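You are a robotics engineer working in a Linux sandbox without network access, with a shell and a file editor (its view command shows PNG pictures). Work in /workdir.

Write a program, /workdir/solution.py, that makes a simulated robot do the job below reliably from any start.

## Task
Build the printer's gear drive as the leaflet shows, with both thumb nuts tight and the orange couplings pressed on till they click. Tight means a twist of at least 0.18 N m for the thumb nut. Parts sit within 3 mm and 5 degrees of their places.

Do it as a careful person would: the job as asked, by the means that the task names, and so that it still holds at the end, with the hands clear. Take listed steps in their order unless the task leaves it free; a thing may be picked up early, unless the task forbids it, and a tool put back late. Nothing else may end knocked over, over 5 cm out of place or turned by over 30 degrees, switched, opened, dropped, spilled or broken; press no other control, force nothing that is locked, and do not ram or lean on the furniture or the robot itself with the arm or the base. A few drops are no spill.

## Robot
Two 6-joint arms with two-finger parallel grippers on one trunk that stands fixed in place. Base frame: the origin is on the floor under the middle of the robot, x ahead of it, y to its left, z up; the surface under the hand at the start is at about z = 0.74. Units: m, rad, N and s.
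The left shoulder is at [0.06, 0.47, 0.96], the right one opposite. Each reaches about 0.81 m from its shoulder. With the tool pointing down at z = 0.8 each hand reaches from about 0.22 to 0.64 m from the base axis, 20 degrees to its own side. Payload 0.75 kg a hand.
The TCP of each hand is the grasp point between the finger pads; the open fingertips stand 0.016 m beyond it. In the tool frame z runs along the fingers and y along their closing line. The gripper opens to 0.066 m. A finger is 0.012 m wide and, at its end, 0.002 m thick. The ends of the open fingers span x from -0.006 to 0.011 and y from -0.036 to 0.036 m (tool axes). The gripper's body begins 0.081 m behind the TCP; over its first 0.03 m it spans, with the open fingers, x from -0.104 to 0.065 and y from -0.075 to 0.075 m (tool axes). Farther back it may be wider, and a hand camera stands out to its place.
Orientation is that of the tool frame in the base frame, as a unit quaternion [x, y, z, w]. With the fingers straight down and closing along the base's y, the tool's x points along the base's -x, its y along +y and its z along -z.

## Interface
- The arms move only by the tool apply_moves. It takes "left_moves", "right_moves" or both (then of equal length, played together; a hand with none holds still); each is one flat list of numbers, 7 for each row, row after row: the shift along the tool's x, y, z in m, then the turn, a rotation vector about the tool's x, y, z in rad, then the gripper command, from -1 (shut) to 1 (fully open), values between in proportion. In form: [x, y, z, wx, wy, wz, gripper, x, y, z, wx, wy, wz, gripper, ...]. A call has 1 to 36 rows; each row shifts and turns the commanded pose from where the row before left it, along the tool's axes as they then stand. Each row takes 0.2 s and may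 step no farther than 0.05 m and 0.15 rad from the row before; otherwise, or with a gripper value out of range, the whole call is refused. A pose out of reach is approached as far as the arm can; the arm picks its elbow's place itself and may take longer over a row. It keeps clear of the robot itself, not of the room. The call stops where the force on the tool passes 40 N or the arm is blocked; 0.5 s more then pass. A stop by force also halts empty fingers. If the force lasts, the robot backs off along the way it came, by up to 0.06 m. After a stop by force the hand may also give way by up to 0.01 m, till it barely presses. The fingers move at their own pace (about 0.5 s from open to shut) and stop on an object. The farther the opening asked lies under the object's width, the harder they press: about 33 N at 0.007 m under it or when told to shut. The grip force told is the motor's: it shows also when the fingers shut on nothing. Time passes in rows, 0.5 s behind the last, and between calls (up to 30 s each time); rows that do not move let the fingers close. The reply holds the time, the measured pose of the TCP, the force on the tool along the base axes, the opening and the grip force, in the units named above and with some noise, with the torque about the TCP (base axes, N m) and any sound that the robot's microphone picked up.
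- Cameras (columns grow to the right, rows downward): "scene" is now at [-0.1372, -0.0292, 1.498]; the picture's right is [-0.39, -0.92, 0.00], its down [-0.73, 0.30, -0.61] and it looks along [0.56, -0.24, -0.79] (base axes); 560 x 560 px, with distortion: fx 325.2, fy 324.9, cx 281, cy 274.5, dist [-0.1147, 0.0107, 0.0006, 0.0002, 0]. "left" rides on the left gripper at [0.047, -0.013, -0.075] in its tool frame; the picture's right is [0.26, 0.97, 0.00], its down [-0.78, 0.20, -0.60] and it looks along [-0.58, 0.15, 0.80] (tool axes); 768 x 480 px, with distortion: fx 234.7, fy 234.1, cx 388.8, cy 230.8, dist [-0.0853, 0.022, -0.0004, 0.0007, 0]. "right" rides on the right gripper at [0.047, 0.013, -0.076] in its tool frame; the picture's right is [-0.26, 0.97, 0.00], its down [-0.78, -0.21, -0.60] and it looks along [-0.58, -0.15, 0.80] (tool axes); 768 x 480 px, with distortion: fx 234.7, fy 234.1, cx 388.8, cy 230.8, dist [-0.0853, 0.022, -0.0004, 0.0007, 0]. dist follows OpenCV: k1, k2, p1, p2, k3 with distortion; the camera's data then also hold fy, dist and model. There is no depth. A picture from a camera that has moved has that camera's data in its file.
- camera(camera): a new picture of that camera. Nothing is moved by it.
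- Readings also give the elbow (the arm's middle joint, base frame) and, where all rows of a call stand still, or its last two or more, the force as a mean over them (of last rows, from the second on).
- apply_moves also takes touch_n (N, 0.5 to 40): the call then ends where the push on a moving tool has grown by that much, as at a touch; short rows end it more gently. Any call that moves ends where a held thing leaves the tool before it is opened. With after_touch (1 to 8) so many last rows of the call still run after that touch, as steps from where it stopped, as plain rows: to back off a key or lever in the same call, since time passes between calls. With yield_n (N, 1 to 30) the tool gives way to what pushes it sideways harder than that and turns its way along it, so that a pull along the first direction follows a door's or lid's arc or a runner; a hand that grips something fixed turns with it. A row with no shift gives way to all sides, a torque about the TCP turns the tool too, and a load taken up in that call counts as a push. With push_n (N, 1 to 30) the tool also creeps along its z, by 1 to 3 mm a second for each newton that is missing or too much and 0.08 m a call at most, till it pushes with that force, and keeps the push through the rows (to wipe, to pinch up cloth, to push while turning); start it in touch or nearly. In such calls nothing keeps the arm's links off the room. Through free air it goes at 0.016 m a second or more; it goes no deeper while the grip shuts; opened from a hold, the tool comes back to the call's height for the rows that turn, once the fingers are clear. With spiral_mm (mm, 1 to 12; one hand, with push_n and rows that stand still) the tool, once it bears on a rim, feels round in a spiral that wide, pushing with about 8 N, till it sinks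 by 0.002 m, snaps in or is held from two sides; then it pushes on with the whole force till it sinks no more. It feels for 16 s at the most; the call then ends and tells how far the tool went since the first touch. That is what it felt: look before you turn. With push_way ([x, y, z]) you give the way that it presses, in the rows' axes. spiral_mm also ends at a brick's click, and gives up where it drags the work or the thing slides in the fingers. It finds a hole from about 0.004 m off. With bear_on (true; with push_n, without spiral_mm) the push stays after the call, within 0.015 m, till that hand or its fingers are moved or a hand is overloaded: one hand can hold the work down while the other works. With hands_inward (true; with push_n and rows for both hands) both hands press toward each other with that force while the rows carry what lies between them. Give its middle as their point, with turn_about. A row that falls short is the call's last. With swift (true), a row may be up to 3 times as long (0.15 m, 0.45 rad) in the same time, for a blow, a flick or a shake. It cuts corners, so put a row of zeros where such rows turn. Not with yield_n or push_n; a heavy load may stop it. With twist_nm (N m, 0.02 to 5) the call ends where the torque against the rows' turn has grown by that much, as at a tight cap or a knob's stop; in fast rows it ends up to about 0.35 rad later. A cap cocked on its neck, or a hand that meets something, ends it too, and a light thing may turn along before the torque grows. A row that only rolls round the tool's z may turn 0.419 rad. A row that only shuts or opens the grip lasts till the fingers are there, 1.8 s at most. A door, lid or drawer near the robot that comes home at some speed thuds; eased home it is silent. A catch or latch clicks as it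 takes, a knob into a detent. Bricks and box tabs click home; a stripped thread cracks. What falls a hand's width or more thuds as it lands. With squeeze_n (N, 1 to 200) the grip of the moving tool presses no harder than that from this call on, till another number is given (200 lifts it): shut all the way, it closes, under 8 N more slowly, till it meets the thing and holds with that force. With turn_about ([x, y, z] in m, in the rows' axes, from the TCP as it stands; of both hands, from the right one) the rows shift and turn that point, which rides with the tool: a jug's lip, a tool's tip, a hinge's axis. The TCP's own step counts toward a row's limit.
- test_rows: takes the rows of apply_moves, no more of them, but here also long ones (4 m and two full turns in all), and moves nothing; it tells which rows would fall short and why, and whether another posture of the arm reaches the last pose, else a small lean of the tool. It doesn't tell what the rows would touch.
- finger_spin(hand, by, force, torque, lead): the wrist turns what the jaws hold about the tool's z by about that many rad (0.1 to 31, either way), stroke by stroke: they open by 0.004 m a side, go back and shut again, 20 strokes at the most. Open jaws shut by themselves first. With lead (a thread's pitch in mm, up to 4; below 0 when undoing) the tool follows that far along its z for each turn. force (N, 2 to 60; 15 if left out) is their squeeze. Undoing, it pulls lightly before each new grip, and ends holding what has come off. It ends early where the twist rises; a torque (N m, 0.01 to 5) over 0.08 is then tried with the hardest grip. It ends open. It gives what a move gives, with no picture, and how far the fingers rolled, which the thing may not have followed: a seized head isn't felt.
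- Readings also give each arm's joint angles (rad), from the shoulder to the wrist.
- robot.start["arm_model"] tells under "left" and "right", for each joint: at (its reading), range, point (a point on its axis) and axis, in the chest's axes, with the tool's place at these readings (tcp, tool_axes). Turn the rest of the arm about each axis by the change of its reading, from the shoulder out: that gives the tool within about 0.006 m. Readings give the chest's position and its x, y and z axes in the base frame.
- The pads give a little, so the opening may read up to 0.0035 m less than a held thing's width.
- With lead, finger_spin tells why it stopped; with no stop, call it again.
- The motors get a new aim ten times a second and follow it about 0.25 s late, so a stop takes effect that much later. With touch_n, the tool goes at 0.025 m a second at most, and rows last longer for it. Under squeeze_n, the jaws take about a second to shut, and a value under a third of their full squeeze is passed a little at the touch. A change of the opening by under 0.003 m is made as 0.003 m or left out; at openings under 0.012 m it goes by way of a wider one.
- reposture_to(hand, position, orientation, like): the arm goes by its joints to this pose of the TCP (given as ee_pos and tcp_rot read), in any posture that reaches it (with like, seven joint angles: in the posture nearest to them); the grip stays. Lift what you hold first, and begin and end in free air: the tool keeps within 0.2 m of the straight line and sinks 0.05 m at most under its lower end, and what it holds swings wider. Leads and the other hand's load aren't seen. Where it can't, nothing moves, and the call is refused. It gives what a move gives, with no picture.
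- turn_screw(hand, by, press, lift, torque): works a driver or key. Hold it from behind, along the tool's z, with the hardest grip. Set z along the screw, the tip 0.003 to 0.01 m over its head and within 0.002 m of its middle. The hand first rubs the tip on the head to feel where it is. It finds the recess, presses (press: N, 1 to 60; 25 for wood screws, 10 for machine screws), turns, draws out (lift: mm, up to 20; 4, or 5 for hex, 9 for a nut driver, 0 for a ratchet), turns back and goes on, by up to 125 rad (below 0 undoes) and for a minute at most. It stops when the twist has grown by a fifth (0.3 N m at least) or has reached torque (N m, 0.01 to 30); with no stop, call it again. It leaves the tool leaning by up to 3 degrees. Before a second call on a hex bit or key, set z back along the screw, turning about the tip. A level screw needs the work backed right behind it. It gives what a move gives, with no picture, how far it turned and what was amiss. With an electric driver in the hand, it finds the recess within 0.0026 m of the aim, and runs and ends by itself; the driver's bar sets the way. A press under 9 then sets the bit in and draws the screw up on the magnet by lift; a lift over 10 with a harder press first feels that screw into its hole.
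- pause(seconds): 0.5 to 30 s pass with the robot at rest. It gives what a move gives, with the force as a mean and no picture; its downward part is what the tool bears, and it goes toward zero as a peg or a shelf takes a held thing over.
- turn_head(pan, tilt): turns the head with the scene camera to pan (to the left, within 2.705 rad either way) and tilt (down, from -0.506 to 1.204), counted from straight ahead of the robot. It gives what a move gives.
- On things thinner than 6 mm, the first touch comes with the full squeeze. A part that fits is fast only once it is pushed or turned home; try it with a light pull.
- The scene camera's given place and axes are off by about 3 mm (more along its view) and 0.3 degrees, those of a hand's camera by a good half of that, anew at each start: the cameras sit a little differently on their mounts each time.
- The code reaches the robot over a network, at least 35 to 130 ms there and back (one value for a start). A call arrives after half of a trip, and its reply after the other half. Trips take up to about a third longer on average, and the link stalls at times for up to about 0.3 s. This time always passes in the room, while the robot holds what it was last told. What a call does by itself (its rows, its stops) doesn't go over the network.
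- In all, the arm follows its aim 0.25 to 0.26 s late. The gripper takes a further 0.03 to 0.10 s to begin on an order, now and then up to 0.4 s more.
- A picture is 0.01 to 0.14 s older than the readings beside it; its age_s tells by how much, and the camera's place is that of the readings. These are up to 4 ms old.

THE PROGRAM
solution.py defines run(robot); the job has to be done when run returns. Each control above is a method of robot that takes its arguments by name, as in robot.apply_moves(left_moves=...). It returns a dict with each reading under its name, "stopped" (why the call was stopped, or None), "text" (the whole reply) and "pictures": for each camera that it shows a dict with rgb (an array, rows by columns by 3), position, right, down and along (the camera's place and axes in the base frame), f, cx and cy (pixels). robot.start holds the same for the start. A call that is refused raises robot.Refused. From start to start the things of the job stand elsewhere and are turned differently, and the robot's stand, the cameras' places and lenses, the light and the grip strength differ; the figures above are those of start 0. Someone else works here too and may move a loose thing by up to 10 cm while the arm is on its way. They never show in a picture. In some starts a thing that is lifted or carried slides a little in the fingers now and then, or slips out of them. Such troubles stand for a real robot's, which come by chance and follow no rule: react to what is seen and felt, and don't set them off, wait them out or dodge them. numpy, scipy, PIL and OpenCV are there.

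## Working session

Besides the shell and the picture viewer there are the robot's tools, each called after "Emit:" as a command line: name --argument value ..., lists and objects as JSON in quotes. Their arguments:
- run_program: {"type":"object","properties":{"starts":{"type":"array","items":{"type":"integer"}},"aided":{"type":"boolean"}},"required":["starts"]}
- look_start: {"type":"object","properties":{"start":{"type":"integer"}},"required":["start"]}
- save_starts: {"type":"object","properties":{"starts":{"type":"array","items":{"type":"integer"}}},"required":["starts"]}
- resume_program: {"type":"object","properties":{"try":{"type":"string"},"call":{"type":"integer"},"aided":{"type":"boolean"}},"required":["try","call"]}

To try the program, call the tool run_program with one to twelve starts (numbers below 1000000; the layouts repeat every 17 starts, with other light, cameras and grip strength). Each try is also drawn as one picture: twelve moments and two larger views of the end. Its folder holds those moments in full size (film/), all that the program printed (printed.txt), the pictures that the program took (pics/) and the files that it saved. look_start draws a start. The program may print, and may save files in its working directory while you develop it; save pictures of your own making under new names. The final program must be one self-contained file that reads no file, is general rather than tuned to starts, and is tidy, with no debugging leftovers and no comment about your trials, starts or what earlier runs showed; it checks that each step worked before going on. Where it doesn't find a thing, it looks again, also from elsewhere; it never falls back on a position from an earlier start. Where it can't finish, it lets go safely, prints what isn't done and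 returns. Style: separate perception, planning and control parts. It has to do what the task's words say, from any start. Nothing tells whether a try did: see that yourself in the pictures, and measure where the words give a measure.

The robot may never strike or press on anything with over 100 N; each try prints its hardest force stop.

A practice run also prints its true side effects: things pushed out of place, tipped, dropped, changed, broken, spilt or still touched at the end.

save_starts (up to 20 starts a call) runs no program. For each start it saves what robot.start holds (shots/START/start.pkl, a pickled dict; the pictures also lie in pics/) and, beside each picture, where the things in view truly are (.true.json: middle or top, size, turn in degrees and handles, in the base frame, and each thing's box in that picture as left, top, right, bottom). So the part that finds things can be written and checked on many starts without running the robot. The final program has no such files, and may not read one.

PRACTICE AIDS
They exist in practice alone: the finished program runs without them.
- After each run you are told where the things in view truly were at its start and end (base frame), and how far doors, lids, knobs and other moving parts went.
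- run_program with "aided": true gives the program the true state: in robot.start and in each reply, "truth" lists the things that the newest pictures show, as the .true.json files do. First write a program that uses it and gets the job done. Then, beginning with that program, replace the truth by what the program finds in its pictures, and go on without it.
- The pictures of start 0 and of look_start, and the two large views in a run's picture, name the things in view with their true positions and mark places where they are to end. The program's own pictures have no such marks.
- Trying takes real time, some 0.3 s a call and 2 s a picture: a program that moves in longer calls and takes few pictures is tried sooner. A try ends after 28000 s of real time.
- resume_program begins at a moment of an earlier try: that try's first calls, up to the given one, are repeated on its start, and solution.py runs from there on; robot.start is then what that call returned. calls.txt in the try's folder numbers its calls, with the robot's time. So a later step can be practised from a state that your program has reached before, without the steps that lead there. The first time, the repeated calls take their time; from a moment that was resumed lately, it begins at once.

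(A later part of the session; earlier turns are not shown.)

View /workdir/w/a.png

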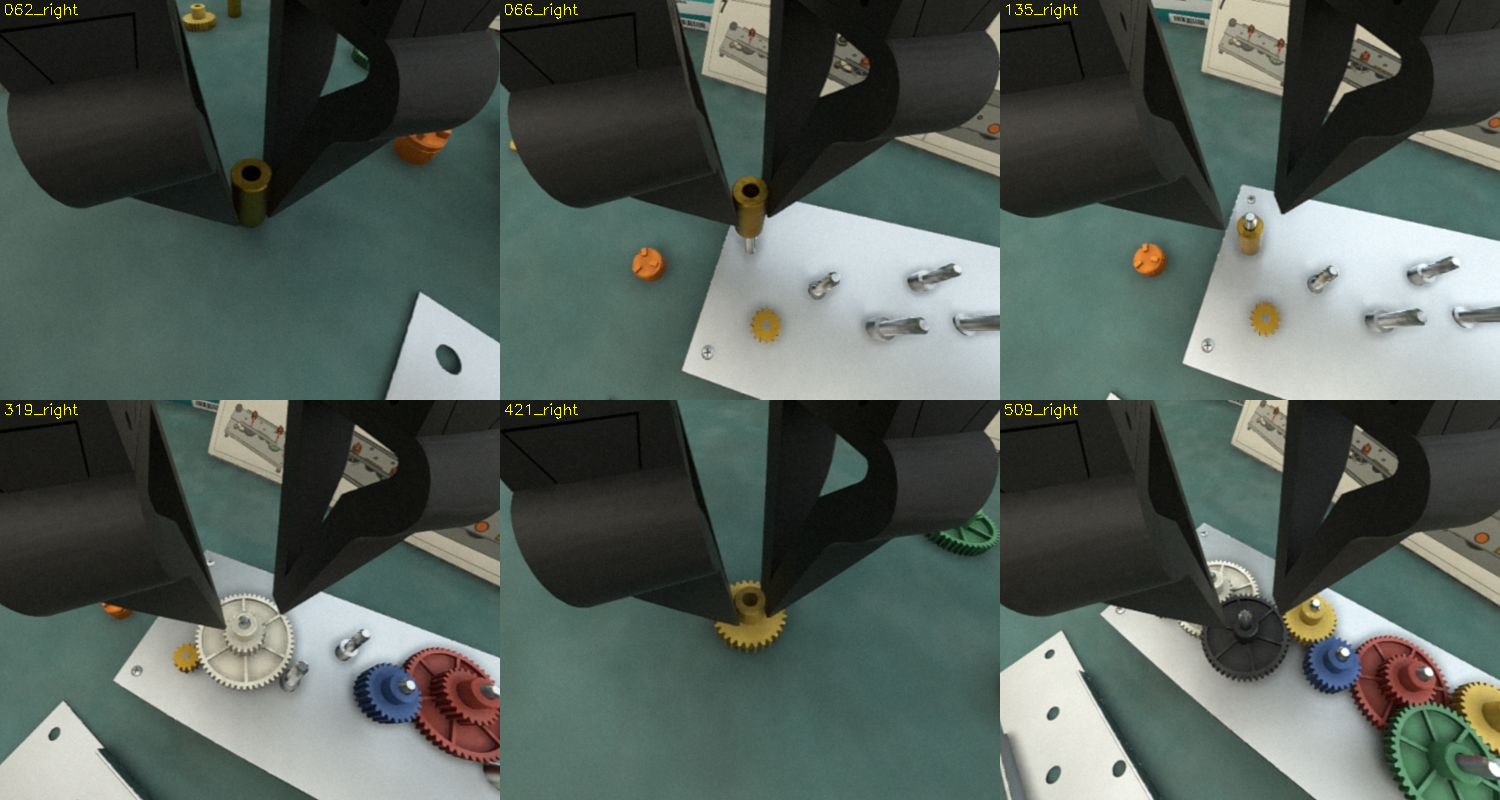

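```bash
cd /workdir && wc -l src/* && cat src/10_head* src/20_geometry* src/30_model* src/40_view*
```

```text
   22 src/10_head.py
  169 src/20_geometry.py
  118 src/30_model.py
  224 src/40_view.py
   91 src/42_sheets.py
   85 src/45_calibration.py
  155 src/50_parts.py
   86 src/55_layout.py
   30 src/60_plan.py
  202 src/62_grasps.py
  174 src/70_arm.py
  192 src/80_job.py
  141 src/85_steps.py
 1689 total
"""Assembles the printer's gear drive as its leaflet shows.

The file has five parts: geometry helpers, the models of the work and the hand,
perception, planning and control. The job itself, step by step, is at the end.
"""
from copy import copy
from dataclasses import dataclass, field, replace
from functools import cached_property

import cv2
import numpy as np
from scipy import ndimage
from scipy.optimize import least_squares
from scipy.spatial.transform import Rotation

MM = 0.001
DEG = np.pi / 180
UP = np.array([0.0, 0.0, 1.0])


class Trouble(Exception):
    """A step did not work out; the message says what was seen or felt."""
# =============================================================================
# Geometry: poses are 4 x 4 matrices, twists are [shift, rotation vector]
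# =============================================================================

def unit(vector):
    return vector / np.linalg.norm(vector, axis=-1, keepdims=True)


def wrap(angle):
    return (angle + np.pi) % (2 * np.pi) - np.pi


def rotation(rotvec):
    return cv2.Rodrigues(np.array(rotvec, float))[0]


def make_pose(position=(0, 0, 0), axes=None):
    pose = np.eye(4)
    pose[:3, 3] = position
    if axes is not None:
        pose[:3, :3] = axes
    return pose


def nearest_rotation(matrix):
    u, _, vt = np.linalg.svd(np.array(matrix, float))
    return u @ vt


def level_pose(x, y, z, yaw=0.0):
    return make_pose((x, y, z), rotation(UP * yaw))


def yaw_of(pose):
    return np.arctan2(pose[1, 0], pose[0, 0])


def from_twist(twist):
    return make_pose(twist[:3], rotation(twist[3:]))


def to_twist(pose):
    return np.r_[pose[:3, 3], Rotation.from_matrix(pose[:3, :3]).as_rotvec()]


def pose_error(target, pose):
    """The shift and the turn, in base axes, that take the pose to the target."""
    return np.r_[target[:3, 3] - pose[:3, 3], Rotation.from_matrix(target[:3, :3] @ pose[:3, :3].T).as_rotvec()]


def inverse(pose):
    return make_pose(-pose[:3, :3].T @ pose[:3, 3], pose[:3, :3].T)


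def transform(pose, points):
    return np.asarray(points, float) @ pose[:3, :3].T + pose[:3, 3]


def shifted(pose, shift):
    return make_pose(pose[:3, 3] + shift, pose[:3, :3])


def raised(pose, height):
    return shifted(pose, UP * height)


def at_height(pose, z):
    return raised(pose, z - pose[2, 3])


def turn_about(point, rotvec):
    axes = rotation(rotvec)
    return make_pose(point - axes @ point, axes)


def turn_between(source, target):
    """The shortest rotation vector that takes one unit vector to another."""
    normal = np.cross(source, target)
    size = np.linalg.norm(normal)
    return normal if size < 1e-9 else normal / size * np.arctan2(size, source @ target)


def blend(start, end, share):
    turn = to_twist(inverse(start) @ end)[3:]
    return make_pose(start[:3, 3] + share * (end[:3, 3] - start[:3, 3]),
                     start[:3, :3] @ rotation(share * turn))


def circle(count):
    angles = np.arange(count) * 2 * np.pi / count
    return np.c_[np.cos(angles), np.sin(angles), np.zeros(count)]


def box_corners(xs, ys, zs):
    return np.array([(x, y, z) for x in xs for y in ys for z in zs], float)


def heading_to(source, target):
    return np.arctan2(target[1] - source[1], target[0] - source[0])


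def hand_axes(heading, lean=0.0, sway=0.0):
    """The axes of a hand that points down. Its camera faces the heading, and a lean swings its tips that way."""
    return rotation(UP * heading) @ rotation([0, -lean, 0]) @ rotation([sway, 0, 0]) @ np.diag([-1.0, 1, -1])


class Chain:
    """The kinematics of one arm, from the model that the robot tells."""

    JOINTS = [0, 1, 3, 4, 5, 6]
    BENT = np.array([0.0, 0.5, 1.3, 0.0, 1.2, 0.0])
    SPARE_STRETCH = 12 * MM

    def __init__(self, model, chest):
        self.rest = np.array(model["at"])[self.JOINTS]
        self.limits = np.array(model["range"])[self.JOINTS]
        self.axes = unit(np.array(model["axis"])[self.JOINTS]) @ chest[:3, :3].T
        self.points = transform(chest, np.array(model["point"])[self.JOINTS])
        self.tool = chest @ make_pose(model["tcp"], nearest_rotation(np.transpose(model["tool_axes"])))
        self.span = np.linalg.norm(self.points[[2, 4]] - self.points[[1, 2]], axis=1).sum() - self.SPARE_STRETCH
        self.hand_length = np.linalg.norm(self.tool[:3, 3] - self.points[4])

    @property
    def shoulder(self):
        return self.points[1]

    def forward(self, joints):
        """The tool's pose, and its Jacobian in base axes."""
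        pose, axes, points = np.eye(4), [], []
        for axis, point, angle in zip(self.axes, self.points, joints - self.rest):
            axes.append(pose[:3, :3] @ axis)
            points.append(transform(pose, point))
            pose = pose @ turn_about(point, axis * angle)
        pose = pose @ self.tool
        return pose, np.hstack([np.cross(axes, pose[:3, 3] - points), axes]).T

    def pose(self, joints):
        return self.forward(joints)[0]

    def solve(self, target, joints):
        """The joint angles near the given ones that reach the target, or come nearest to it."""
        joints = np.array(joints, float)
        for _ in range(40):
            pose, jacobian = self.forward(joints)
            miss = pose_error(target, pose)
            if np.abs(miss).max() < 1e-5:
                break
            step = np.linalg.solve(jacobian.T @ jacobian + 1e-5 * np.eye(6), jacobian.T @ miss)
            joints += step / max(1.0, np.abs(step).max() / 0.3)
        return joints

    def spare_reach(self, pose):
        """How much farther the arm could stretch with its tool at this pose."""
        return self.span - np.linalg.norm(pose[:3, 3] - self.hand_length * pose[:3, 2] - self.shoulder)

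    def posture(self, pose):
        """The joint angles for a pose, with the elbow up and the wrist least rolled."""
        azimuth = heading_to(self.shoulder, pose[:3, 3] - self.hand_length * pose[:3, 2])
        joints = self.BENT + [azimuth * self.axes[0, 2], 0, 0, 0, 0, 0]
        unrolled, jacobian = self.forward(joints)
        sine = np.cross(unrolled[:3, 1], pose[:3, 1]) @ jacobian[3:, 5]
        joints[5] = np.arctan2(sine, unrolled[:3, 1] @ pose[:3, 1])
        return self.solve(pose, joints)

    def within_reach(self, pose):
        """The pose, drawn in toward the shoulder as far as is needed to reach it."""
        wrist = pose[:3, 3] - self.hand_length * pose[:3, 2] - self.shoulder
        excess = np.linalg.norm(wrist[:2]) - np.sqrt(self.span ** 2 - wrist[2] ** 2)
        return shifted(pose, -max(excess, 0) * unit(wrist * [1, 1, 0]))
# =============================================================================
# Models: the hand, and the drive as the leaflet shows it
# =============================================================================

TABLE_Z = 0.74
TRAVEL_Z = 0.875
FULL_OPENING = 0.066
FINGERTIP_Z = 15.6 * MM

# The finger's edge as the hand's camera sees it: down its front, along its end and up its back.
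# The y of these points counts outward from the finger's pad.
FINGER_EDGE = np.array([(15.85, 18.86, -22), (9.02, 0.2, 15.57), (-0.79, -0.27, 14.44), (-12.66, 3.06, -18)]) * MM
FINGER_PIECES = [piece * MM for piece in (
    np.vstack([box_corners((-1, 9), (0, 0.3), (15.6,)), box_corners((-20, 18.4), (3.5, 26.4), (-38,))]),
    np.array([(18.6 + 9.6 * x, y, -51.3 + 9.6 * z) for x, z, _ in circle(8) for y in (10, 26)]),
    np.vstack([box_corners((-20, 15), (4, 24), (-38,)), box_corners((-24, 22), (7, 24), (-62,))]),
    box_corners((-24, 22), (7, 25), (-62, -78)))]
# The room that the hand takes up, in mm: a finger's extent along x and y at each z, and the boxes behind the fingers.
FINGER_SECTIONS = np.array([(15.6, -2, 9, 0, 0.5), (-38, -20, 19, 0, 26), (-55, -30, 28, 4, 26), (-78, -24, 22, 7, 25)])
HAND_BOXES = [((-32, 26), (-75, 75), (-103, -78)), ((42, 66), (-30, 30), (-96, -73)),
              ((-115, -55), (-28, 28), (-142, -95))]
# The front of the robot's own stand, which overhangs the table.
STAND_FRONT, STAND_LOW, STAND_TOP = 0.18, 0.775, 0.845
# The leaflet and the chart lean back by at least this much for their height.
CARD_SLOPE = 0.3

# The plate's frame: the middle of its top face, x along it, y to the back.
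PLATE_Z = TABLE_Z + 34 * MM
PLATE_HALF = np.array([130, 55]) * MM
PINION = np.array([-95, -25, 10]) * MM
PINION_RADIUS = 8 * MM
PIN_RADIUS = 3 * MM
BORE_RADIUS = 3.3 * MM


@dataclass(frozen=True)
class Kind:
    """A kind of round part. Its frame is the middle of its foot."""
    name: str
    steps: tuple  # (radius, top) of each cylinder, from the foot up, in mm
    tint: tuple  # red and blue against green, and brightness, as logarithms relative to the mat
    tip_height: float  # where the fingertips take it, in mm above its foot
    has_bore: bool = True
    grip_x: float = 3.5  # where its axis lies along the tool's x, in mm

    @property
    def stack(self):
        tops = [top for _, top in self.steps]
        return [(radius * MM, low * MM, top * MM) for (radius, top), low in zip(self.steps, [0] + tops)]

    @property
    def radius(self):
        return self.steps[0][0] * MM

    @property
    def height(self):
        return self.steps[-1][1] * MM

    @property
    def grip_width(self):
        return 2 * self.steps[-1][0] * MM


SPACER = Kind("brass spacer", ((7, 30),), (0.27, -0.66, -0.5), 6)
BLUE = Kind("blue gear", ((13.7, 17), (6.5, 27)), (-0.03, 0.42, -0.48), 18.5)
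RED = Kind("red gear", ((26.6, 8), (12.7, 17), (6.5, 27)), (0.92, -0.06, -0.54), 18.5)
WHITE = Kind("white gear", ((28.6, 8), (11.7, 17), (6.5, 27)), (0.27, -0.03, 0.40), 18.5)
YELLOW = Kind("yellow gear", ((15.6, 8), (6.5, 18)), (0.40, -0.57, 0.27), 9.5)
GREEN = Kind("green gear", ((22.6, 8), (6.5, 18)), (-0.16, -0.24, 0.0), 9.5)
BLACK = Kind("black gear", ((24.6, 8), (6.5, 18)), (0.27, 0.02, -0.80), 9.5)
NUT = Kind("thumb nut", ((13, 14),), (0.26, 0.01, -0.44), 4, grip_x=0)
COUPLING = Kind("orange coupling", ((10, 15),), (0.76, -0.67, -0.1), 4, has_bore=False)
TINT_SPREAD = np.array([0.07, 0.12, 0.22])
KINDS = (SPACER, BLUE, RED, WHITE, YELLOW, GREEN, BLACK, NUT, COUPLING)
# To the fingers, the cover and the two pins by which the plate is slid are like round parts of these sizes.
COVER = Kind("cover", ((28, 11),), (), 2, has_bore=False)
HANDLE = Kind("plate's middle pins", ((17, 34),), (), 13, has_bore=False)


@dataclass(frozen=True)
class Seat:
    """Where a part belongs, in mm in the plate's frame: on a pin, with its foot at a height."""
    name: str
    kind: Kind
    place: tuple
    foot: float
    pin_top: float

    @property
    def pose(self):
        return make_pose(np.r_[self.place, self.foot] * MM)


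STUDS = ((-113, 13), (113, -13))
DRUM_SHAFT, FUSER_SHAFT = (-37.36, -12.22), (69.15, -11.11)
SPACER_SEATS = [Seat("spacer at the pinion's end", SPACER, STUDS[0], 0, 41),
                Seat("spacer at the other end", SPACER, STUDS[1], 0, 41)]
LOWER_SEATS = [Seat("blue gear", BLUE, (10.65, 1.6), 1.5, 34),
               Seat("red gear", RED, (47.3, 14.94), 1.5, 34),
               Seat("white gear", WHITE, (-70.25, -0.25), 1.5, 34)]
UPPER_SEATS = [Seat("middle yellow gear", YELLOW, (-12.29, 17.66), 10.5, 34),
               Seat("outer yellow gear", YELLOW, (87.65, 20.93), 10.5, 34),
               Seat("green gear", GREEN, FUSER_SHAFT, 10.5, 42),
               Seat("black gear", BLACK, DRUM_SHAFT, 10.5, 42)]
NUT_SEATS = [Seat("thumb nut at the pinion's end", NUT, STUDS[0], 32, 41),
             Seat("thumb nut at the other end", NUT, STUDS[1], 32, 41)]
COUPLING_SEATS = [Seat("coupling of the black gear", COUPLING, DRUM_SHAFT, 33, 42),
                  Seat("coupling of the green gear", COUPLING, FUSER_SHAFT, 33, 42)]
PINNED_SEATS = SPACER_SEATS + LOWER_SEATS + UPPER_SEATS
ALL_SEATS = PINNED_SEATS + NUT_SEATS + COUPLING_SEATS
HANDLE_SEATS = (LOWER_SEATS[0], UPPER_SEATS[0])

# The cover's frame: the middle of its top face, with the plate's axes.
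COVER_HALF = np.array([126, 28]) * MM
COVER_THICKNESS = 2 * MM
COVER_SEAT = make_pose((0, 0, 32 * MM))
FLANGE_HALF_LENGTH, FLANGE_HEIGHT = 80 * MM, 9 * MM
COVER_LABEL = np.array([16, -18, 0]) * MM
# =============================================================================
# Perception: pictures, edges and the fitting of models to them
# =============================================================================

EDGE_NOISE = 0.7


class View:
    """A picture of a hand's camera. Its pose is that of the camera in the room."""

    def __init__(self, picture):
        self.rgb = np.ascontiguousarray(picture["rgb"])
        self.focal = np.array([picture["f"], picture.get("fy", picture["f"])])
        self.centre = np.array([picture["cx"], picture["cy"]])
        self.distortion = np.array(picture.get("dist", np.zeros(5)), float)
        axes = nearest_rotation(np.transpose([picture["right"], picture["down"], picture["along"]]))
        self.read_pose = make_pose(picture["position"], axes)
        self.pose = self.read_pose
        self.joints = None
        self.smooth = cv2.GaussianBlur(self.rgb.astype(np.float32), (0, 0), 0.7)
        self.hidden = np.zeros(self.rgb.shape[:2], bool)

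    @cached_property
    def tint(self):
        """For each pixel: red and blue against green, and brightness, as logarithms relative to the mat."""
        pixels = self.smooth[::4, ::4][~self.hidden[::4, ::4]]
        red, green, blue = pixels.T
        teal = (red < 0.92 * green) & (red > 0.55 * green) & (blue > 0.75 * green) & (blue < 1.2 * green) & (green > 45)
        mat = np.median(pixels[teal], axis=0) if teal.sum() > 200 else np.array([100.0, 130.0, 120.0])
        usual = np.array([75.0, 112.0, 105.0], np.float32)
        change = np.log(self.smooth * (usual / mat).astype(np.float32) + 10) - np.log(usual + 10)
        return np.dstack([change[..., 0] - change[..., 1], change[..., 2] - change[..., 1], change[..., 1]])

    @cached_property
    def off_mat(self):
        """From 0 for a pixel of the mat, in light or shade, to 1 for one that surely is something else."""
        return np.clip(np.hypot(self.tint[..., 0], self.tint[..., 1]) / 0.2 - 0.15, 0, 1)

    def project(self, points):
        """The pixels of points that are given in the camera's frame."""
        depth = np.maximum(points[..., 2:], np.linalg.norm(points[..., :2], axis=-1, keepdims=True) / 2.4)
        x, y = np.moveaxis(points[..., :2] / np.maximum(depth, 1e-6), -1, 0)
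        k1, k2, p1, p2, k3 = self.distortion
        r2 = x * x + y * y
        radial = 1 + r2 * (k1 + r2 * (k2 + r2 * k3))
        bent = np.stack([x * radial + 2 * p1 * x * y + p2 * (r2 + 2 * x * x),
                         y * radial + p1 * (r2 + 2 * y * y) + 2 * p2 * x * y], axis=-1)
        return bent * self.focal + self.centre

    def pixels_of(self, points):
        """The pixels of points that are given in the room's frame."""
        return self.project(transform(inverse(self.pose), points))

    def rays(self, pixels):
        matrix = np.array([[self.focal[0], 0, self.centre[0]], [0, self.focal[1], self.centre[1]], [0, 0, 1]])
        flat = cv2.undistortPointsIter(np.asarray(pixels, float).reshape(-1, 1, 2), matrix, self.distortion,
                                       None, None, (cv2.TERM_CRITERIA_COUNT, 30, 0))[:, 0]
        return np.c_[flat, np.ones(len(flat))]

    def on_level(self, pixels, z):
        """Where the pixels' rays meet the level plane at that height."""
        rays = self.rays(pixels) @ self.pose[:3, :3].T
        reach = (z - self.pose[2, 3]) / np.minimum(rays[:, 2], -1e-3)
        return self.pose[:3, 3] + rays * reach[:, None]

    @staticmethod
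    def sample(image, pixels, outside=np.nan):
        where = [pixels[..., 1], pixels[..., 0]]
        if image.ndim == 2:
            return ndimage.map_coordinates(image, where, order=1, cval=outside)
        return np.stack([ndimage.map_coordinates(image[..., k], where, order=1, cval=outside)
                         for k in range(image.shape[2])], axis=-1)

    def blocked(self, pixels, mask=None):
        """Which of the pixels lie outside the picture, behind the fingers or under the mask."""
        mask = self.hidden if mask is None else self.hidden | mask
        column, row = np.moveaxis(np.rint(pixels).astype(int), -1, 0)
        inside = (column >= 1) & (column < mask.shape[1] - 1) & (row >= 1) & (row < mask.shape[0] - 1)
        return ~inside | mask[np.where(inside, row, 0), np.where(inside, column, 0)]

    def silhouette(self, solids, margin=0):
        """The mask of convex solids, each given by its corners in the camera's frame."""
        mask = np.zeros(self.hidden.shape, np.uint8)
        for corners in solids:
            if corners[:, 2].max() <= 0:
                continue
            if len(corners) <= 16:
                corners = ((corners[:, None] + corners[None]) / 2).reshape(-1, 3)
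            outline = cv2.convexHull(np.rint(self.project(corners) * 8).astype(np.int32))
            cv2.fillConvexPoly(mask, outline, 1, shift=3)
        if margin:
            mask = cv2.dilate(mask, cv2.getStructuringElement(cv2.MORPH_ELLIPSE, (2 * margin + 1,) * 2))
        return mask > 0

    def mask_of(self, solids, margin=2):
        """The mask of convex solids, each given by its corners in the room's frame."""
        return self.silhouette([transform(inverse(self.pose), solid) for solid in solids], margin)


def finger_points(points, side, opening):
    """Points of one finger in the tool's frame."""
    return np.c_[points[:, 0], side * (opening / 2 + points[:, 1]), points[:, 2]]


def finger_solids(opening):
    return [finger_points(piece, side, opening) for side in (-1, 1) for piece in FINGER_PIECES]


def image_normals(view, points, tangents, outward):
    """The pixels of outline points, and the outward normals of the outline there."""
    pixels = view.project(points)
    along = view.project(points + 1e-4 * tangents) - pixels
    normals = unit(np.c_[along[:, 1], -along[:, 0]] + 1e-12)
    sense = np.sign(((view.project(points + 1e-4 * outward) - pixels) * normals).sum(axis=1))
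    return pixels, normals * sense[:, None]


def find_steps(view, image, pixels, normals, reach, least, mask=None):
    """Finds along each normal where the image falls, or its colour changes, most steeply.

    Gives the offsets and which of them are valid."""
    offsets = np.arange(-reach - 1.5, reach + 1.51, 0.5)
    probes = pixels[:, None] + offsets[None, :, None] * normals[:, None]
    profiles = view.sample(image, probes)
    profiles[view.blocked(probes, mask)] = np.nan
    fall = profiles[:, :-4] - profiles[:, 4:]
    fall = np.nan_to_num(fall if image.ndim == 2 else np.linalg.norm(fall, axis=2), nan=-1.0)
    best = np.clip(fall.argmax(axis=1), 1, fall.shape[1] - 2)
    before, peak, after = (fall[np.arange(len(best)), best + k] for k in (-1, 0, 1))
    valid = (peak > least) & (peak >= before) & (peak >= after) & (before > 0) & (after > 0)
    fraction = 0.25 * (before - after) / np.minimum(before - 2 * peak + after, -1e-6)
    return offsets[best + 2] + np.where(valid, fraction, 0), valid


@dataclass
class Fit:
    """A model's pose in the camera's frame, and how well the picture bears it out."""
    pose: np.ndarray
    information: np.ndarray
    inliers: int
    expected: int

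    @property
    def support(self):
        return self.inliers / max(self.expected, 1)


def solve_pose(view, pose, points, targets, normals, prior, prior_information, tolerance, swell):
    """Moves the pose till the model's points lie on the found edges. Twists count in the model's frame.

    All edges may lie outward or inward alike, by about the swell in pixels."""
    information, misses, common = np.zeros((6, 6)), np.zeros(len(points)), 0.0
    for turn in range(6):
        seen = transform(pose, points)
        pixels = view.project(seen)
        misses = ((pixels - targets) * normals).sum(axis=1)
        slopes = np.stack([((view.project(seen + 1e-5 * axis) - pixels) * normals).sum(axis=1) / 1e-5
                           for axis in pose[:3, :3].T], axis=1)
        jacobian = np.hstack([slopes, np.cross(points, slopes)])
        scale = tolerance * (2 if turn < 2 and swell else 1)
        weights = 1 / (1 + ((misses - common) / scale) ** 2) ** 2 / EDGE_NOISE ** 2
        shares = weights * swell ** 2 / (weights.sum() * swell ** 2 + 1)
        common = shares @ misses
        misses = misses - common
        information = jacobian.T @ (weights[:, None] * (jacobian - shares @ jacobian))
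        pull = jacobian.T @ (weights * misses) + prior_information @ to_twist(inverse(prior) @ pose)
        pose = pose @ from_twist(-np.linalg.solve(information + prior_information, pull))
    return pose, information, misses


def fit_outline(view, image, outline, guess, prior_information, reaches, least, mask=None, swell=0.0, prior=None):
    """Fits a model to the places where the image falls off outward, from coarse to fine.

    outline(pose) gives the model's edge points with their tangents and outward directions."""
    prior = guess if prior is None else prior
    fit = Fit(guess, np.zeros((6, 6)), 0, 0)
    for reach in reaches:
        points, tangents, outward = outline(fit.pose)
        axes = fit.pose[:3, :3].T
        pixels, normals = image_normals(view, transform(fit.pose, points), tangents @ axes, outward @ axes)
        in_sight = ~view.blocked(pixels, mask)
        if in_sight.sum() < 6:
            return Fit(fit.pose, np.zeros((6, 6)), 0, int(in_sight.sum()))
        points, pixels, normals = points[in_sight], pixels[in_sight], normals[in_sight]
        offsets, valid = find_steps(view, image, pixels, normals, reach, least, mask)
        targets = pixels + offsets[:, None] * normals
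        pose, information, misses = solve_pose(view, fit.pose, points[valid], targets[valid], normals[valid],
                                               prior, prior_information, max(0.8, reach / 2), swell)
        fit = Fit(pose, information, int((np.abs(misses) < 0.9).sum()), len(points))
    return fit


def spread_information(shift, turn):
    """The information matrix of independent errors of these sizes, each a number or one for each axis."""
    return np.diag(1 / np.r_[np.broadcast_to(shift, 3), np.broadcast_to(turn, 3)] ** 2)


def locate_fingers(views, mount, opening):
    """The camera's true pose in the tool's frame, from the fingers' edges in pictures of the open hand."""
    view = copy(views[0])
    view.hidden = np.zeros_like(view.hidden)
    grey = np.median([np.log(v.smooth.mean(axis=2) + 8) for v in views], axis=0)
    shares = np.linspace(0.1, 0.85, 12)[:, None]
    points, tangents, outward = [], [], []
    for side in (-1, 1):
        corners = finger_points(FINGER_EDGE, side, opening)
        for start, end in zip(corners, corners[1:]):
            points.append(start + shares * (end - start))
            tangents.append(np.tile(unit(end - start), (len(shares), 1)))
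            outward.append(unit(points[-1] - corners.mean(axis=0)))
    edge = [np.vstack(rows) for rows in (points, tangents, outward)]
    tool = inverse(mount)
    pixels, normals = image_normals(view, transform(tool, edge[0]), *(rows @ tool[:3, :3].T for rows in edge[1:]))

    def contrast(shift):
        moved = view.project(transform(tool, edge[0] + shift))
        step = view.sample(grey, moved + 2 * normals) - view.sample(grey, moved - 2 * normals)
        return np.clip(step, -0.5, 0.5).sum()

    steps = np.arange(-6, 6.1, 1.0) * MM
    guess = tool @ make_pose(max(box_corners(steps, steps, steps[::3]), key=contrast))
    fit = fit_outline(view, -grey, lambda pose: edge, guess, spread_information(3 * MM, 1e-5), (3, 2, 2), 0.08,
                      prior=tool)
    return inverse(fit.pose), fit.support
```

```bash
cd /workdir && cat src/42_sheets* src/45_calibration*
```

```text
# ---- the plate and the cover

GRID_STEP = 4 * MM
GRID = np.dstack(np.meshgrid(np.arange(0.10, 0.86, GRID_STEP), np.arange(-0.90, 0.48, GRID_STEP), indexing="ij"))


def from_above(view, z, mask=None):
    """The picture's off-mat share at each cell of the grid at that height, and nan where it isn't well seen."""
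    points = np.dstack([GRID, np.full(GRID.shape[:2], z)])
    pixels, sight = view.pixels_of(points), points - view.pose[:3, 3]
    seen = ~view.blocked(pixels, mask) & (np.hypot(sight[..., 0], sight[..., 1]) < -2.2 * sight[..., 2])
    return np.where(seen, view.sample(view.off_mat, pixels, 0), np.nan)


def find_sheet(views, half, z, avoid=None):
    """The rough pose of a level rectangle with mat all round it, up to half a turn, or None."""
    layers = np.array([from_above(view, z) for view in views])
    evidence = np.nansum(2 * layers - 1, axis=0) / np.maximum(np.isfinite(layers).sum(axis=0), 1)
    if avoid is not None:
        evidence[avoid] = np.minimum(evidence[avoid], 0)
    reach = int(np.hypot(*half) / GRID_STEP) + 6
    cells = np.dstack(np.mgrid[-reach:reach + 1, -reach:reach + 1]) * GRID_STEP
    best_score, best = 1.05, None
    for yaw in np.arange(0, np.pi, 3 * DEG):
        beyond = (np.abs(cells @ rotation(UP * yaw)[:2, :2]) - half).max(axis=2)
        inside, ring = beyond < -2 * MM, (beyond > 4 * MM) & (beyond < 18 * MM)
        scores = cv2.filter2D(evidence, -1, inside / inside.sum() - ring / ring.sum(), borderType=cv2.BORDER_CONSTANT)
        cell = np.unravel_index(scores.argmax(), scores.shape)
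        if scores[cell] > best_score:
            best_score, best = scores[cell], level_pose(*GRID[cell], z, yaw)
    return best


def turned_to_mark(views, pose, mark):
    """The pose, or the one half a turn from it, whichever has something yellow at the mark. None if unclear."""
    poses = [pose, pose @ level_pose(0, 0, 0, np.pi)]
    patch = mark + np.vstack([circle(8) * 2.5 * MM, circle(8) * 4.5 * MM])
    yellowness = []
    for option in poses:
        seen = [(view, view.pixels_of(transform(option, patch))) for view in views]
        values = [-view.sample(view.tint[..., 1], pixels).mean() for view, pixels in seen
                  if not view.blocked(pixels).any()]
        yellowness.append(np.median(values) if values else 0.0)
    return poses[int(np.argmax(yellowness))] if abs(yellowness[0] - yellowness[1]) > 0.12 else None


def rectangle_outline(half, step=2 * MM):
    points, outward = [], []
    for axis in (0, 1):
        for side in (-1, 1):
            for place in np.arange(step - half[1 - axis], half[1 - axis] - step / 2, step):
                point, normal = np.array([place, place, 0.0]), np.zeros(3)
                point[axis], normal[axis] = side * half[axis], side
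                points.append(point)
                outward.append(normal)
    return np.array(points), np.cross(UP, outward), np.array(outward)


def cover_outline():
    """The edges of the cover's ends, where it has no flanges, and the rims of its holes."""
    points, _, outward = rectangle_outline(COVER_HALF)
    ends = np.abs(points[:, 0]) > FLANGE_HALF_LENGTH + 15 * MM
    ring = circle(14)
    points = np.vstack([points[ends]] + [np.r_[seat.place, 0] * MM + ring * 3.8 * MM for seat in PINNED_SEATS])
    outward = np.vstack([outward[ends]] + [-ring] * len(PINNED_SEATS))
    return points, np.cross(UP, outward), outward


PLATE_OUTLINE = rectangle_outline(PLATE_HALF)
COVER_OUTLINE = cover_outline()


def fit_plate(view, guess, prior_information, reaches, mask=None):
    """The plate's pose in the camera's frame. Its bare metal stands out from the mat by its red."""
    return fit_outline(view, view.smooth[..., 0], lambda pose: PLATE_OUTLINE, guess, prior_information,
                       reaches, 6, mask)


def fit_cover(view, guess, prior_information, reaches, mask=None):
    return fit_outline(view, view.smooth[..., 0], lambda pose: COVER_OUTLINE, guess, prior_information,
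                       reaches, 6, mask, swell=0.5)


def sheet_solid(pose, half, low, top):
    return transform(pose, box_corners((-half[0], half[0]), (-half[1], half[1]), (low, top)))


def sheet_distance(pose, half, points):
    """How far level points lie outside a rectangle; below zero inside it."""
    beyond = np.abs((points[..., :2] - pose[:2, 3]) @ pose[:2, :2]) - half
    return np.linalg.norm(np.maximum(beyond, 0), axis=-1) + np.minimum(beyond.max(axis=-1), 0)
# ---- the arms' own errors

class Calibration:
    """How an arm truly stands, against its readings: its joints' offsets, its base's tilt and its camera's mount.

    Pictures cannot tell where the arm's base is. That is settled by the fingertips lying about where they are read.
    """

    # Five joints, the camera's turn, the base's tilt, the base's height and the hand's shift on the wrist.
    SPREAD = np.r_[np.array([0.3, 0.3, 4.0, 2.5, 4.0, 0.15, 0.15, 0.15, 0.4, 0.4]) * DEG, 1.5 * MM, MM, MM]
    PLATE_SPREAD = np.array([0.05, 0.05, 0.3])
    REPEATABILITY = np.diag(np.r_[[0.5 * MM] * 3, [0.12 * DEG] * 3] ** 2)
    USUAL_REACH = 0.45

    def __init__(self, chain, mount):
        self.told_chain = chain
        self.told_mount = self.finger_mount = mount
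        self.usual_pose = make_pose(chain.shoulder + (self.USUAL_REACH, 0, -0.16), hand_axes(0))
        self.usual_joints = chain.posture(self.usual_pose)
        self.prior = self.posterior = (0 * self.SPREAD, np.diag(1 / self.SPREAD))
        self.adopt(self.prior[0])

    def _model(self, values):
        chain = copy(self.told_chain)
        chain.rest = chain.rest - np.r_[0, values[:5]]
        base = raised(turn_about(chain.points[0], np.r_[values[8:10], 0]), values[10])
        chain.axes, chain.points = chain.axes @ base[:3, :3].T, transform(base, chain.points)
        chain.tool = base @ chain.tool @ make_pose(np.r_[values[11:13], 0])
        ahead, aside, _ = (chain.pose(self.usual_joints) - self.usual_pose)[:3, 3]
        chain.rest[0] += aside / self.USUAL_REACH * chain.axes[0, 2]
        chain.points, chain.tool = chain.points - (ahead, 0, 0), shifted(chain.tool, (-ahead, 0, 0))
        return chain, turn_about(UP * FINGERTIP_Z, values[5:8]) @ self.finger_mount

    def adopt(self, values):
        self.values = values
        self.chain, self.mount = self._model(values)

    def place(self, view):
        view.pose = self.chain.pose(view.joints) @ self.mount

    def learn(self, sightings, plate):
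        """Fits the offsets to sightings (view, fit) of a plate that stood still. Gives its pose and each miss."""
        whiteners = [np.linalg.cholesky(np.linalg.inv(
            np.linalg.inv(fit.information + spread_information(0.1, 1.0)) + self.REPEATABILITY)).T
            for _, fit in sightings]

        def moved_plate(values):
            return plate @ level_pose(*values[-3:-1], 0, values[-1])

        def misses(values):
            (chain, mount), place = self._model(values), moved_plate(values)
            rows = [whiten @ to_twist(inverse(chain.pose(view.joints) @ mount @ fit.pose) @ place)
                    for (view, fit), whiten in zip(sightings, whiteners)]
            return np.r_[np.ravel(rows), self.prior[1] @ (values[:-3] - self.prior[0]), values[-3:] / self.PLATE_SPREAD]

        result = least_squares(misses, np.r_[self.values, np.zeros(3)], x_scale=0.01, max_nfev=8)
        self.adopt(result.x[:-3])
        covariance = np.linalg.inv(result.jac.T @ result.jac)[:-3, :-3]
        self.posterior = (self.values, np.linalg.cholesky(np.linalg.inv(covariance)).T)
        return moved_plate(result.x), np.linalg.norm(result.fun[:6 * len(sightings)].reshape(-1, 6), axis=1)


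def calibrate(calibration, views):
    """Learns an arm's offsets from its pictures of the plate. Gives the plate's pose up to half a turn, or None."""
    plate, sightings = None, []
    for view in views:
        calibration.place(view)
        guess = find_sheet([view], PLATE_HALF, PLATE_Z) if plate is None else plate
        if guess is None:
            continue
        reaches = (20, 12, 6, 3, 2, 2) if len(sightings) < 2 else (10, 6, 3, 2, 2)
        fit = fit_plate(view, inverse(view.pose) @ guess, spread_information(0.03, 0.15), reaches)
        if fit.support > 0.75 and fit.inliers > 120:
            sightings.append((view, fit))
            plate, _ = calibration.learn(sightings, guess)
    while len(sightings) > 2:
        plate, misses = calibration.learn(sightings, plate)
        if misses.max() < 8:
            calibration.prior = calibration.posterior
            for view in views:
                calibration.place(view)
            return plate
        del sightings[misses.argmax()]
    calibration.adopt(calibration.prior[0])
    return None
```

```bash
cd /workdir && cat src/50_parts* src/55_layout*
```

```text
# ---- the round parts

def behind_stack(stack, eye, points):
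    """Which of the sight lines from the eye through the points meet one of the cylinders."""
    rays = points - eye
    met = np.zeros(len(points), bool)
    for radius, low, top in stack:
        first, last = (eye[:2] + rays[:, :2] * ((z - eye[2]) / rays[:, 2])[:, None] for z in (top, low))
        run = last - first
        share = np.clip(-(first * run).sum(axis=1) / ((run * run).sum(axis=1) + 1e-12), 0, 1)
        met |= np.linalg.norm(first + share[:, None] * run, axis=1) < radius
    return met


def stack_outline(stack, pose):
    """The outline of stacked cylinders against their background, seen from the camera's origin."""
    eye = inverse(pose)[:3, 3]
    points, tangents, outward = [], [], []
    for radius, low, top in stack:
        ring = circle(int(24 + radius / MM * 2))
        for z in (low, top):
            points.append(ring * radius + UP * z)
            tangents.append(np.cross(UP, ring))
            outward.append(ring)
        if np.hypot(*eye[:2]) > radius:
            for side in (-1, 1):
                angle = np.arctan2(eye[1], eye[0]) + side * np.arccos(radius / np.hypot(*eye[:2]))
                heights = np.arange(low + MM, top, 2 * MM)[:, None]
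                outward.append(np.tile([np.cos(angle), np.sin(angle), 0], (len(heights), 1)))
                points.append(outward[-1] * radius + UP * heights)
                tangents.append(np.tile(UP, (len(heights), 1)))
    points, tangents, outward = (np.vstack(rows) for rows in (points, tangents, outward))
    free = ~behind_stack(stack, eye, points + 0.1 * MM * outward)
    return points[free], tangents[free], outward[free]


def bore_outline(kind):
    ring = circle(24)
    return ring * BORE_RADIUS + UP * kind.height, np.cross(UP, ring), -ring


STANDING = spread_information([30 * MM, 30 * MM, 0.01 * MM], 1e-4)


def fit_silhouette(view, kind, guess, prior_information, reaches, mask=None):
    def outline(pose):
        return stack_outline(kind.stack, pose)

    rough = fit_outline(view, view.off_mat, outline, guess, prior_information, reaches, 0.2, mask, 1.0)
    return fit_outline(view, view.smooth, outline, rough.pose, prior_information, (2, 2), 8, mask, 0.5, guess)


def fit_bore(view, kind, guess, prior_information, reaches):
    return fit_outline(view, view.smooth.sum(axis=2), lambda pose: bore_outline(kind), guess, prior_information,
                       reaches, 12, swell=1.0)


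def fit_held(view, kind, guess):
    """A part between the fingers, by what shows against any background: its bore, or else its colour."""
    if kind.has_bore:
        return fit_bore(view, kind, guess, STANDING, (3, 2, 2))
    return fit_outline(view, view.tint[..., 0] - view.tint[..., 1], lambda pose: stack_outline(kind.stack, pose),
                       guess, STANDING, (3, 2, 2), 0.3, swell=1.0)


@dataclass(eq=False)
class Part:
    """A round part that stands on the mat."""
    kind: Kind
    place: np.ndarray
    weight: float = 0.0

    @property
    def pose(self):
        return level_pose(*self.place, TABLE_Z)


def match_blob(view, kind, pixels, inside):
    """Puts a part where its outline covers a blob best. Gives its place and the share of overlap."""
    eye = view.pose[:3, 3]
    ground = view.on_level(pixels, TABLE_Z)
    middle = view.on_level(pixels[inside].mean(axis=0), TABLE_Z + kind.height / 3)[0]
    place = np.r_[middle[:2], TABLE_Z]
    for _ in range(3):
        covered = behind_stack(kind.stack, eye - place, ground - place)
        if not covered.any():
            return place[:2], 0.0
        place = place + ground[inside].mean(axis=0) - ground[covered].mean(axis=0)
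    return place[:2], (covered & inside).sum() / (covered | inside).sum()


def sight_parts(view, solids):
    """The parts that stand free on the mat in a picture. What lies behind the solids is left out."""
    hidden = view.hidden | view.mask_of(solids)
    edge = ndimage.binary_dilation(hidden, border_value=1)
    labels, _ = ndimage.label(ndimage.binary_fill_holes((view.off_mat > 0.6) & ~hidden))
    parts = []
    for number, window in enumerate(ndimage.find_objects(labels), 1):
        size = max(side.stop - side.start for side in window)
        if not 6 <= size <= 220:
            continue
        window = tuple(slice(max(side.start - size // 3, 0), side.stop + size // 3, 1 + size // 40) for side in window)
        blob, seen = labels[window] == number, ~hidden[window]
        core = ndimage.binary_erosion(blob, iterations=1 + (size > 20))
        if not core.any() or (blob & edge[window]).sum() > 0.4 * np.sqrt(blob.sum()):
            continue
        rows, columns = np.indices(blob.shape)
        pixels = (np.dstack([columns, rows]) * window[0].step + [window[1].start, window[0].start])[seen]
        sight = view.on_level(pixels[blob[seen]].mean(axis=0), TABLE_Z)[0] - view.pose[:3, 3]
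        if np.hypot(*sight[:2]) > -1.8 * sight[2]:
            continue
        tint = np.median(view.tint[window][core], axis=0)
        blob = ndimage.binary_fill_holes(blob & (view.tint[window][..., :2] @ tint[:2] > 0.4 * tint[:2] @ tint[:2]))
        options = []
        for kind in KINDS:
            strangeness = np.linalg.norm((tint - kind.tint) / TINT_SPREAD)
            if strangeness < 4.5 and blob[seen].any():
                place, overlap = match_blob(view, kind, pixels, blob[seen])
                options.append(Part(kind, place, overlap - 0.5 - 0.012 * strangeness ** 2))
        best = max(options, key=lambda part: part.weight, default=None)
        if best and best.weight > 0:
            best.weight *= min(1.0, 0.25 / np.linalg.norm(sight)) ** 2
            parts.append(best)
    return parts


def merge_sightings(sightings):
    """One part for each place where some were seen, of the kind that most of the weight speaks for."""
    parts, rest = [], sorted(sightings, key=lambda part: -part.weight)
    while rest:
        group = [part for part in rest if np.linalg.norm(part.place - rest[0].place) < 16 * MM]
        rest = [part for part in rest if part not in group]
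        kind = max(KINDS, key=lambda kind: sum(part.weight for part in group if part.kind is kind))
        places, weights = zip(*[(part.place, part.weight) for part in group if part.kind is kind])
        parts.append(Part(kind, np.average(places, axis=0, weights=weights), sum(weights)))
    return sorted(parts, key=lambda part: -part.weight)


def locate_part(view, part, solids):
    """The exact place of a part in a close picture, or None if it doesn't stand about where it is thought to."""
    near = [seen.place for seen in sight_parts(view, solids)
            if seen.kind is part.kind and np.linalg.norm(seen.place - part.place) < 20 * MM]
    guess = level_pose(*(near[0] if near else part.place), TABLE_Z)
    fit = fit_silhouette(view, part.kind, inverse(view.pose) @ guess, STANDING, (12, 6, 3, 2), view.mask_of(solids))
    place = (view.pose @ fit.pose)[:2, 3]
    print('   locate', len(near), fit.inliers, fit.expected, (guess[:2, 3] - part.place) / MM, (place - guess[:2, 3]) / MM)  # dev
    sure = fit.inliers >= 15 and fit.support > (0.4 if near else 0.6)
    return place if sure and np.linalg.norm(place - guess[:2, 3]) < 8 * MM else None


def foreign_cells(views, solids):
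    """The cells of the grid where something stands that is neither the mat nor one of the solids."""
    layers = np.array([from_above(view, TABLE_Z, view.mask_of(solids, 4)) for view in views])
    foreign = (np.isfinite(layers).sum(axis=0) >= 2) & ~(layers < 0.5).any(axis=0)
    return ndimage.binary_opening(foreign, np.ones((5, 5)))
# ---- all that stands on the table

@dataclass
class Layout:
    """What is known of the table. The cover is None while it is in the hand or on the plate."""
    plate: np.ndarray
    cover: np.ndarray
    parts: list
    filled: list
    covered: bool = False
    foreign: np.ndarray = field(default_factory=lambda: np.ones(GRID.shape[:2]))  # the distance to other things

    def sheets(self):
        """The pose, half size and top of each flat thing."""
        sheets = [(self.plate, PLATE_HALF, PLATE_Z)]
        if self.cover is not None:
            sheets.append((self.cover, COVER_HALF, TABLE_Z + COVER_THICKNESS + FLANGE_HEIGHT))
        if self.covered:
            seat = self.plate @ COVER_SEAT
            sheets.append((seat, COVER_HALF, seat[2, 3]))
            sheets += [(seat @ make_pose((0, side * (COVER_HALF[1] - MM), 0)), np.array([FLANGE_HALF_LENGTH, MM]),
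                        seat[2, 3] + FLANGE_HEIGHT) for side in (-1, 1)]
        return sheets

    def posts(self, without=()):
        """The middle of the top and the radius of each upright cylinder."""
        posts = [(transform(self.plate, PINION), PINION_RADIUS)]
        posts += [(transform(self.plate, np.r_[seat.place, seat.pin_top] * MM), PIN_RADIUS)
                  for seat in PINNED_SEATS if seat not in without]
        standing = [(self.plate @ seat.pose, seat.kind) for seat in self.filled]
        standing += [(part.pose, part.kind) for part in self.parts if part not in without]
        return posts + [(pose[:3, 3] + UP * top, radius) for pose, kind in standing for radius, _, top in kind.stack]

    def solids(self):
        """Boxes round the plate with all that is on it, and round the cover."""
        solids = [sheet_solid(self.plate, PLATE_HALF, TABLE_Z - PLATE_Z, 0),
                  sheet_solid(self.plate, np.array([118, 25]) * MM, 0, 42 * MM)]
        if self.filled:
            solids.append(sheet_solid(self.plate, np.array([120, 42]) * MM, 0, 20 * MM))
        if self.covered:
            solids.append(sheet_solid(self.plate, COVER_HALF, 30 * MM, 52 * MM))
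        if self.cover is not None:
            solids.append(sheet_solid(self.cover, COVER_HALF, -COVER_THICKNESS, FLANGE_HEIGHT))
        return solids

    def foreign_distance(self, points):
        cells = np.moveaxis((points[..., :2] - GRID[0, 0]) / GRID_STEP, -1, 0)
        return ndimage.map_coordinates(self.foreign, cells, order=1, mode="nearest")

    def clearance(self, points, without=()):
        """How far each of the points lies beside or above all things but the given parts and seats' pins."""
        z = points[..., 2]
        gaps = np.minimum(np.maximum.reduce([points[..., 0] - STAND_FRONT, z - STAND_TOP, STAND_LOW - z]),
                          self.foreign_distance(points) + CARD_SLOPE * (z - TABLE_Z))
        for pose, half, top in self.sheets():
            gaps = np.minimum(gaps, np.maximum(sheet_distance(pose, half, points), z - top))
        for (x, y, top), radius in self.posts(without):
            gaps = np.minimum(gaps, np.maximum(np.hypot(points[..., 0] - x, points[..., 1] - y) - radius, z - top))
        return gaps


def find_plate(views, former):
    """The plate's pose, the same way round as its former one. None if it isn't seen."""
    plate = find_sheet(views, PLATE_HALF, PLATE_Z)
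    if plate is not None and plate[:3, 0] @ former[:3, 0] < 0:
        plate = plate @ level_pose(0, 0, 0, np.pi)
    return plate


def map_mat(layout, views, with_cover):
    """Fills in the layout what the views show on the mat round its plate."""
    layout.cover = None
    if with_cover:
        beside = sheet_distance(layout.plate, PLATE_HALF, GRID) < 5 * MM
        cover = find_sheet(views, COVER_HALF, TABLE_Z + COVER_THICKNESS, beside)
        layout.cover = None if cover is None else turned_to_mark(views, cover, COVER_LABEL)
    solids = layout.solids()
    seen = merge_sightings([part for view in views for part in sight_parts(view, solids)])
    layout.parts = []
    for kind in KINDS:
        loose = sum(seat.kind is kind and seat not in layout.filled for seat in ALL_SEATS)
        layout.parts += [part for part in seen if part.kind is kind][:loose]
    solids += [sheet_solid(part.pose, np.full(2, part.kind.radius + 6 * MM), 0, part.kind.height)
               for part in layout.parts]
    foreign = foreign_cells(views, solids) & (GRID[..., 0] > STAND_FRONT + 0.08)
    layout.foreign = (ndimage.distance_transform_edt(~foreign) - ndimage.distance_transform_edt(foreign)) * GRID_STEP
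```

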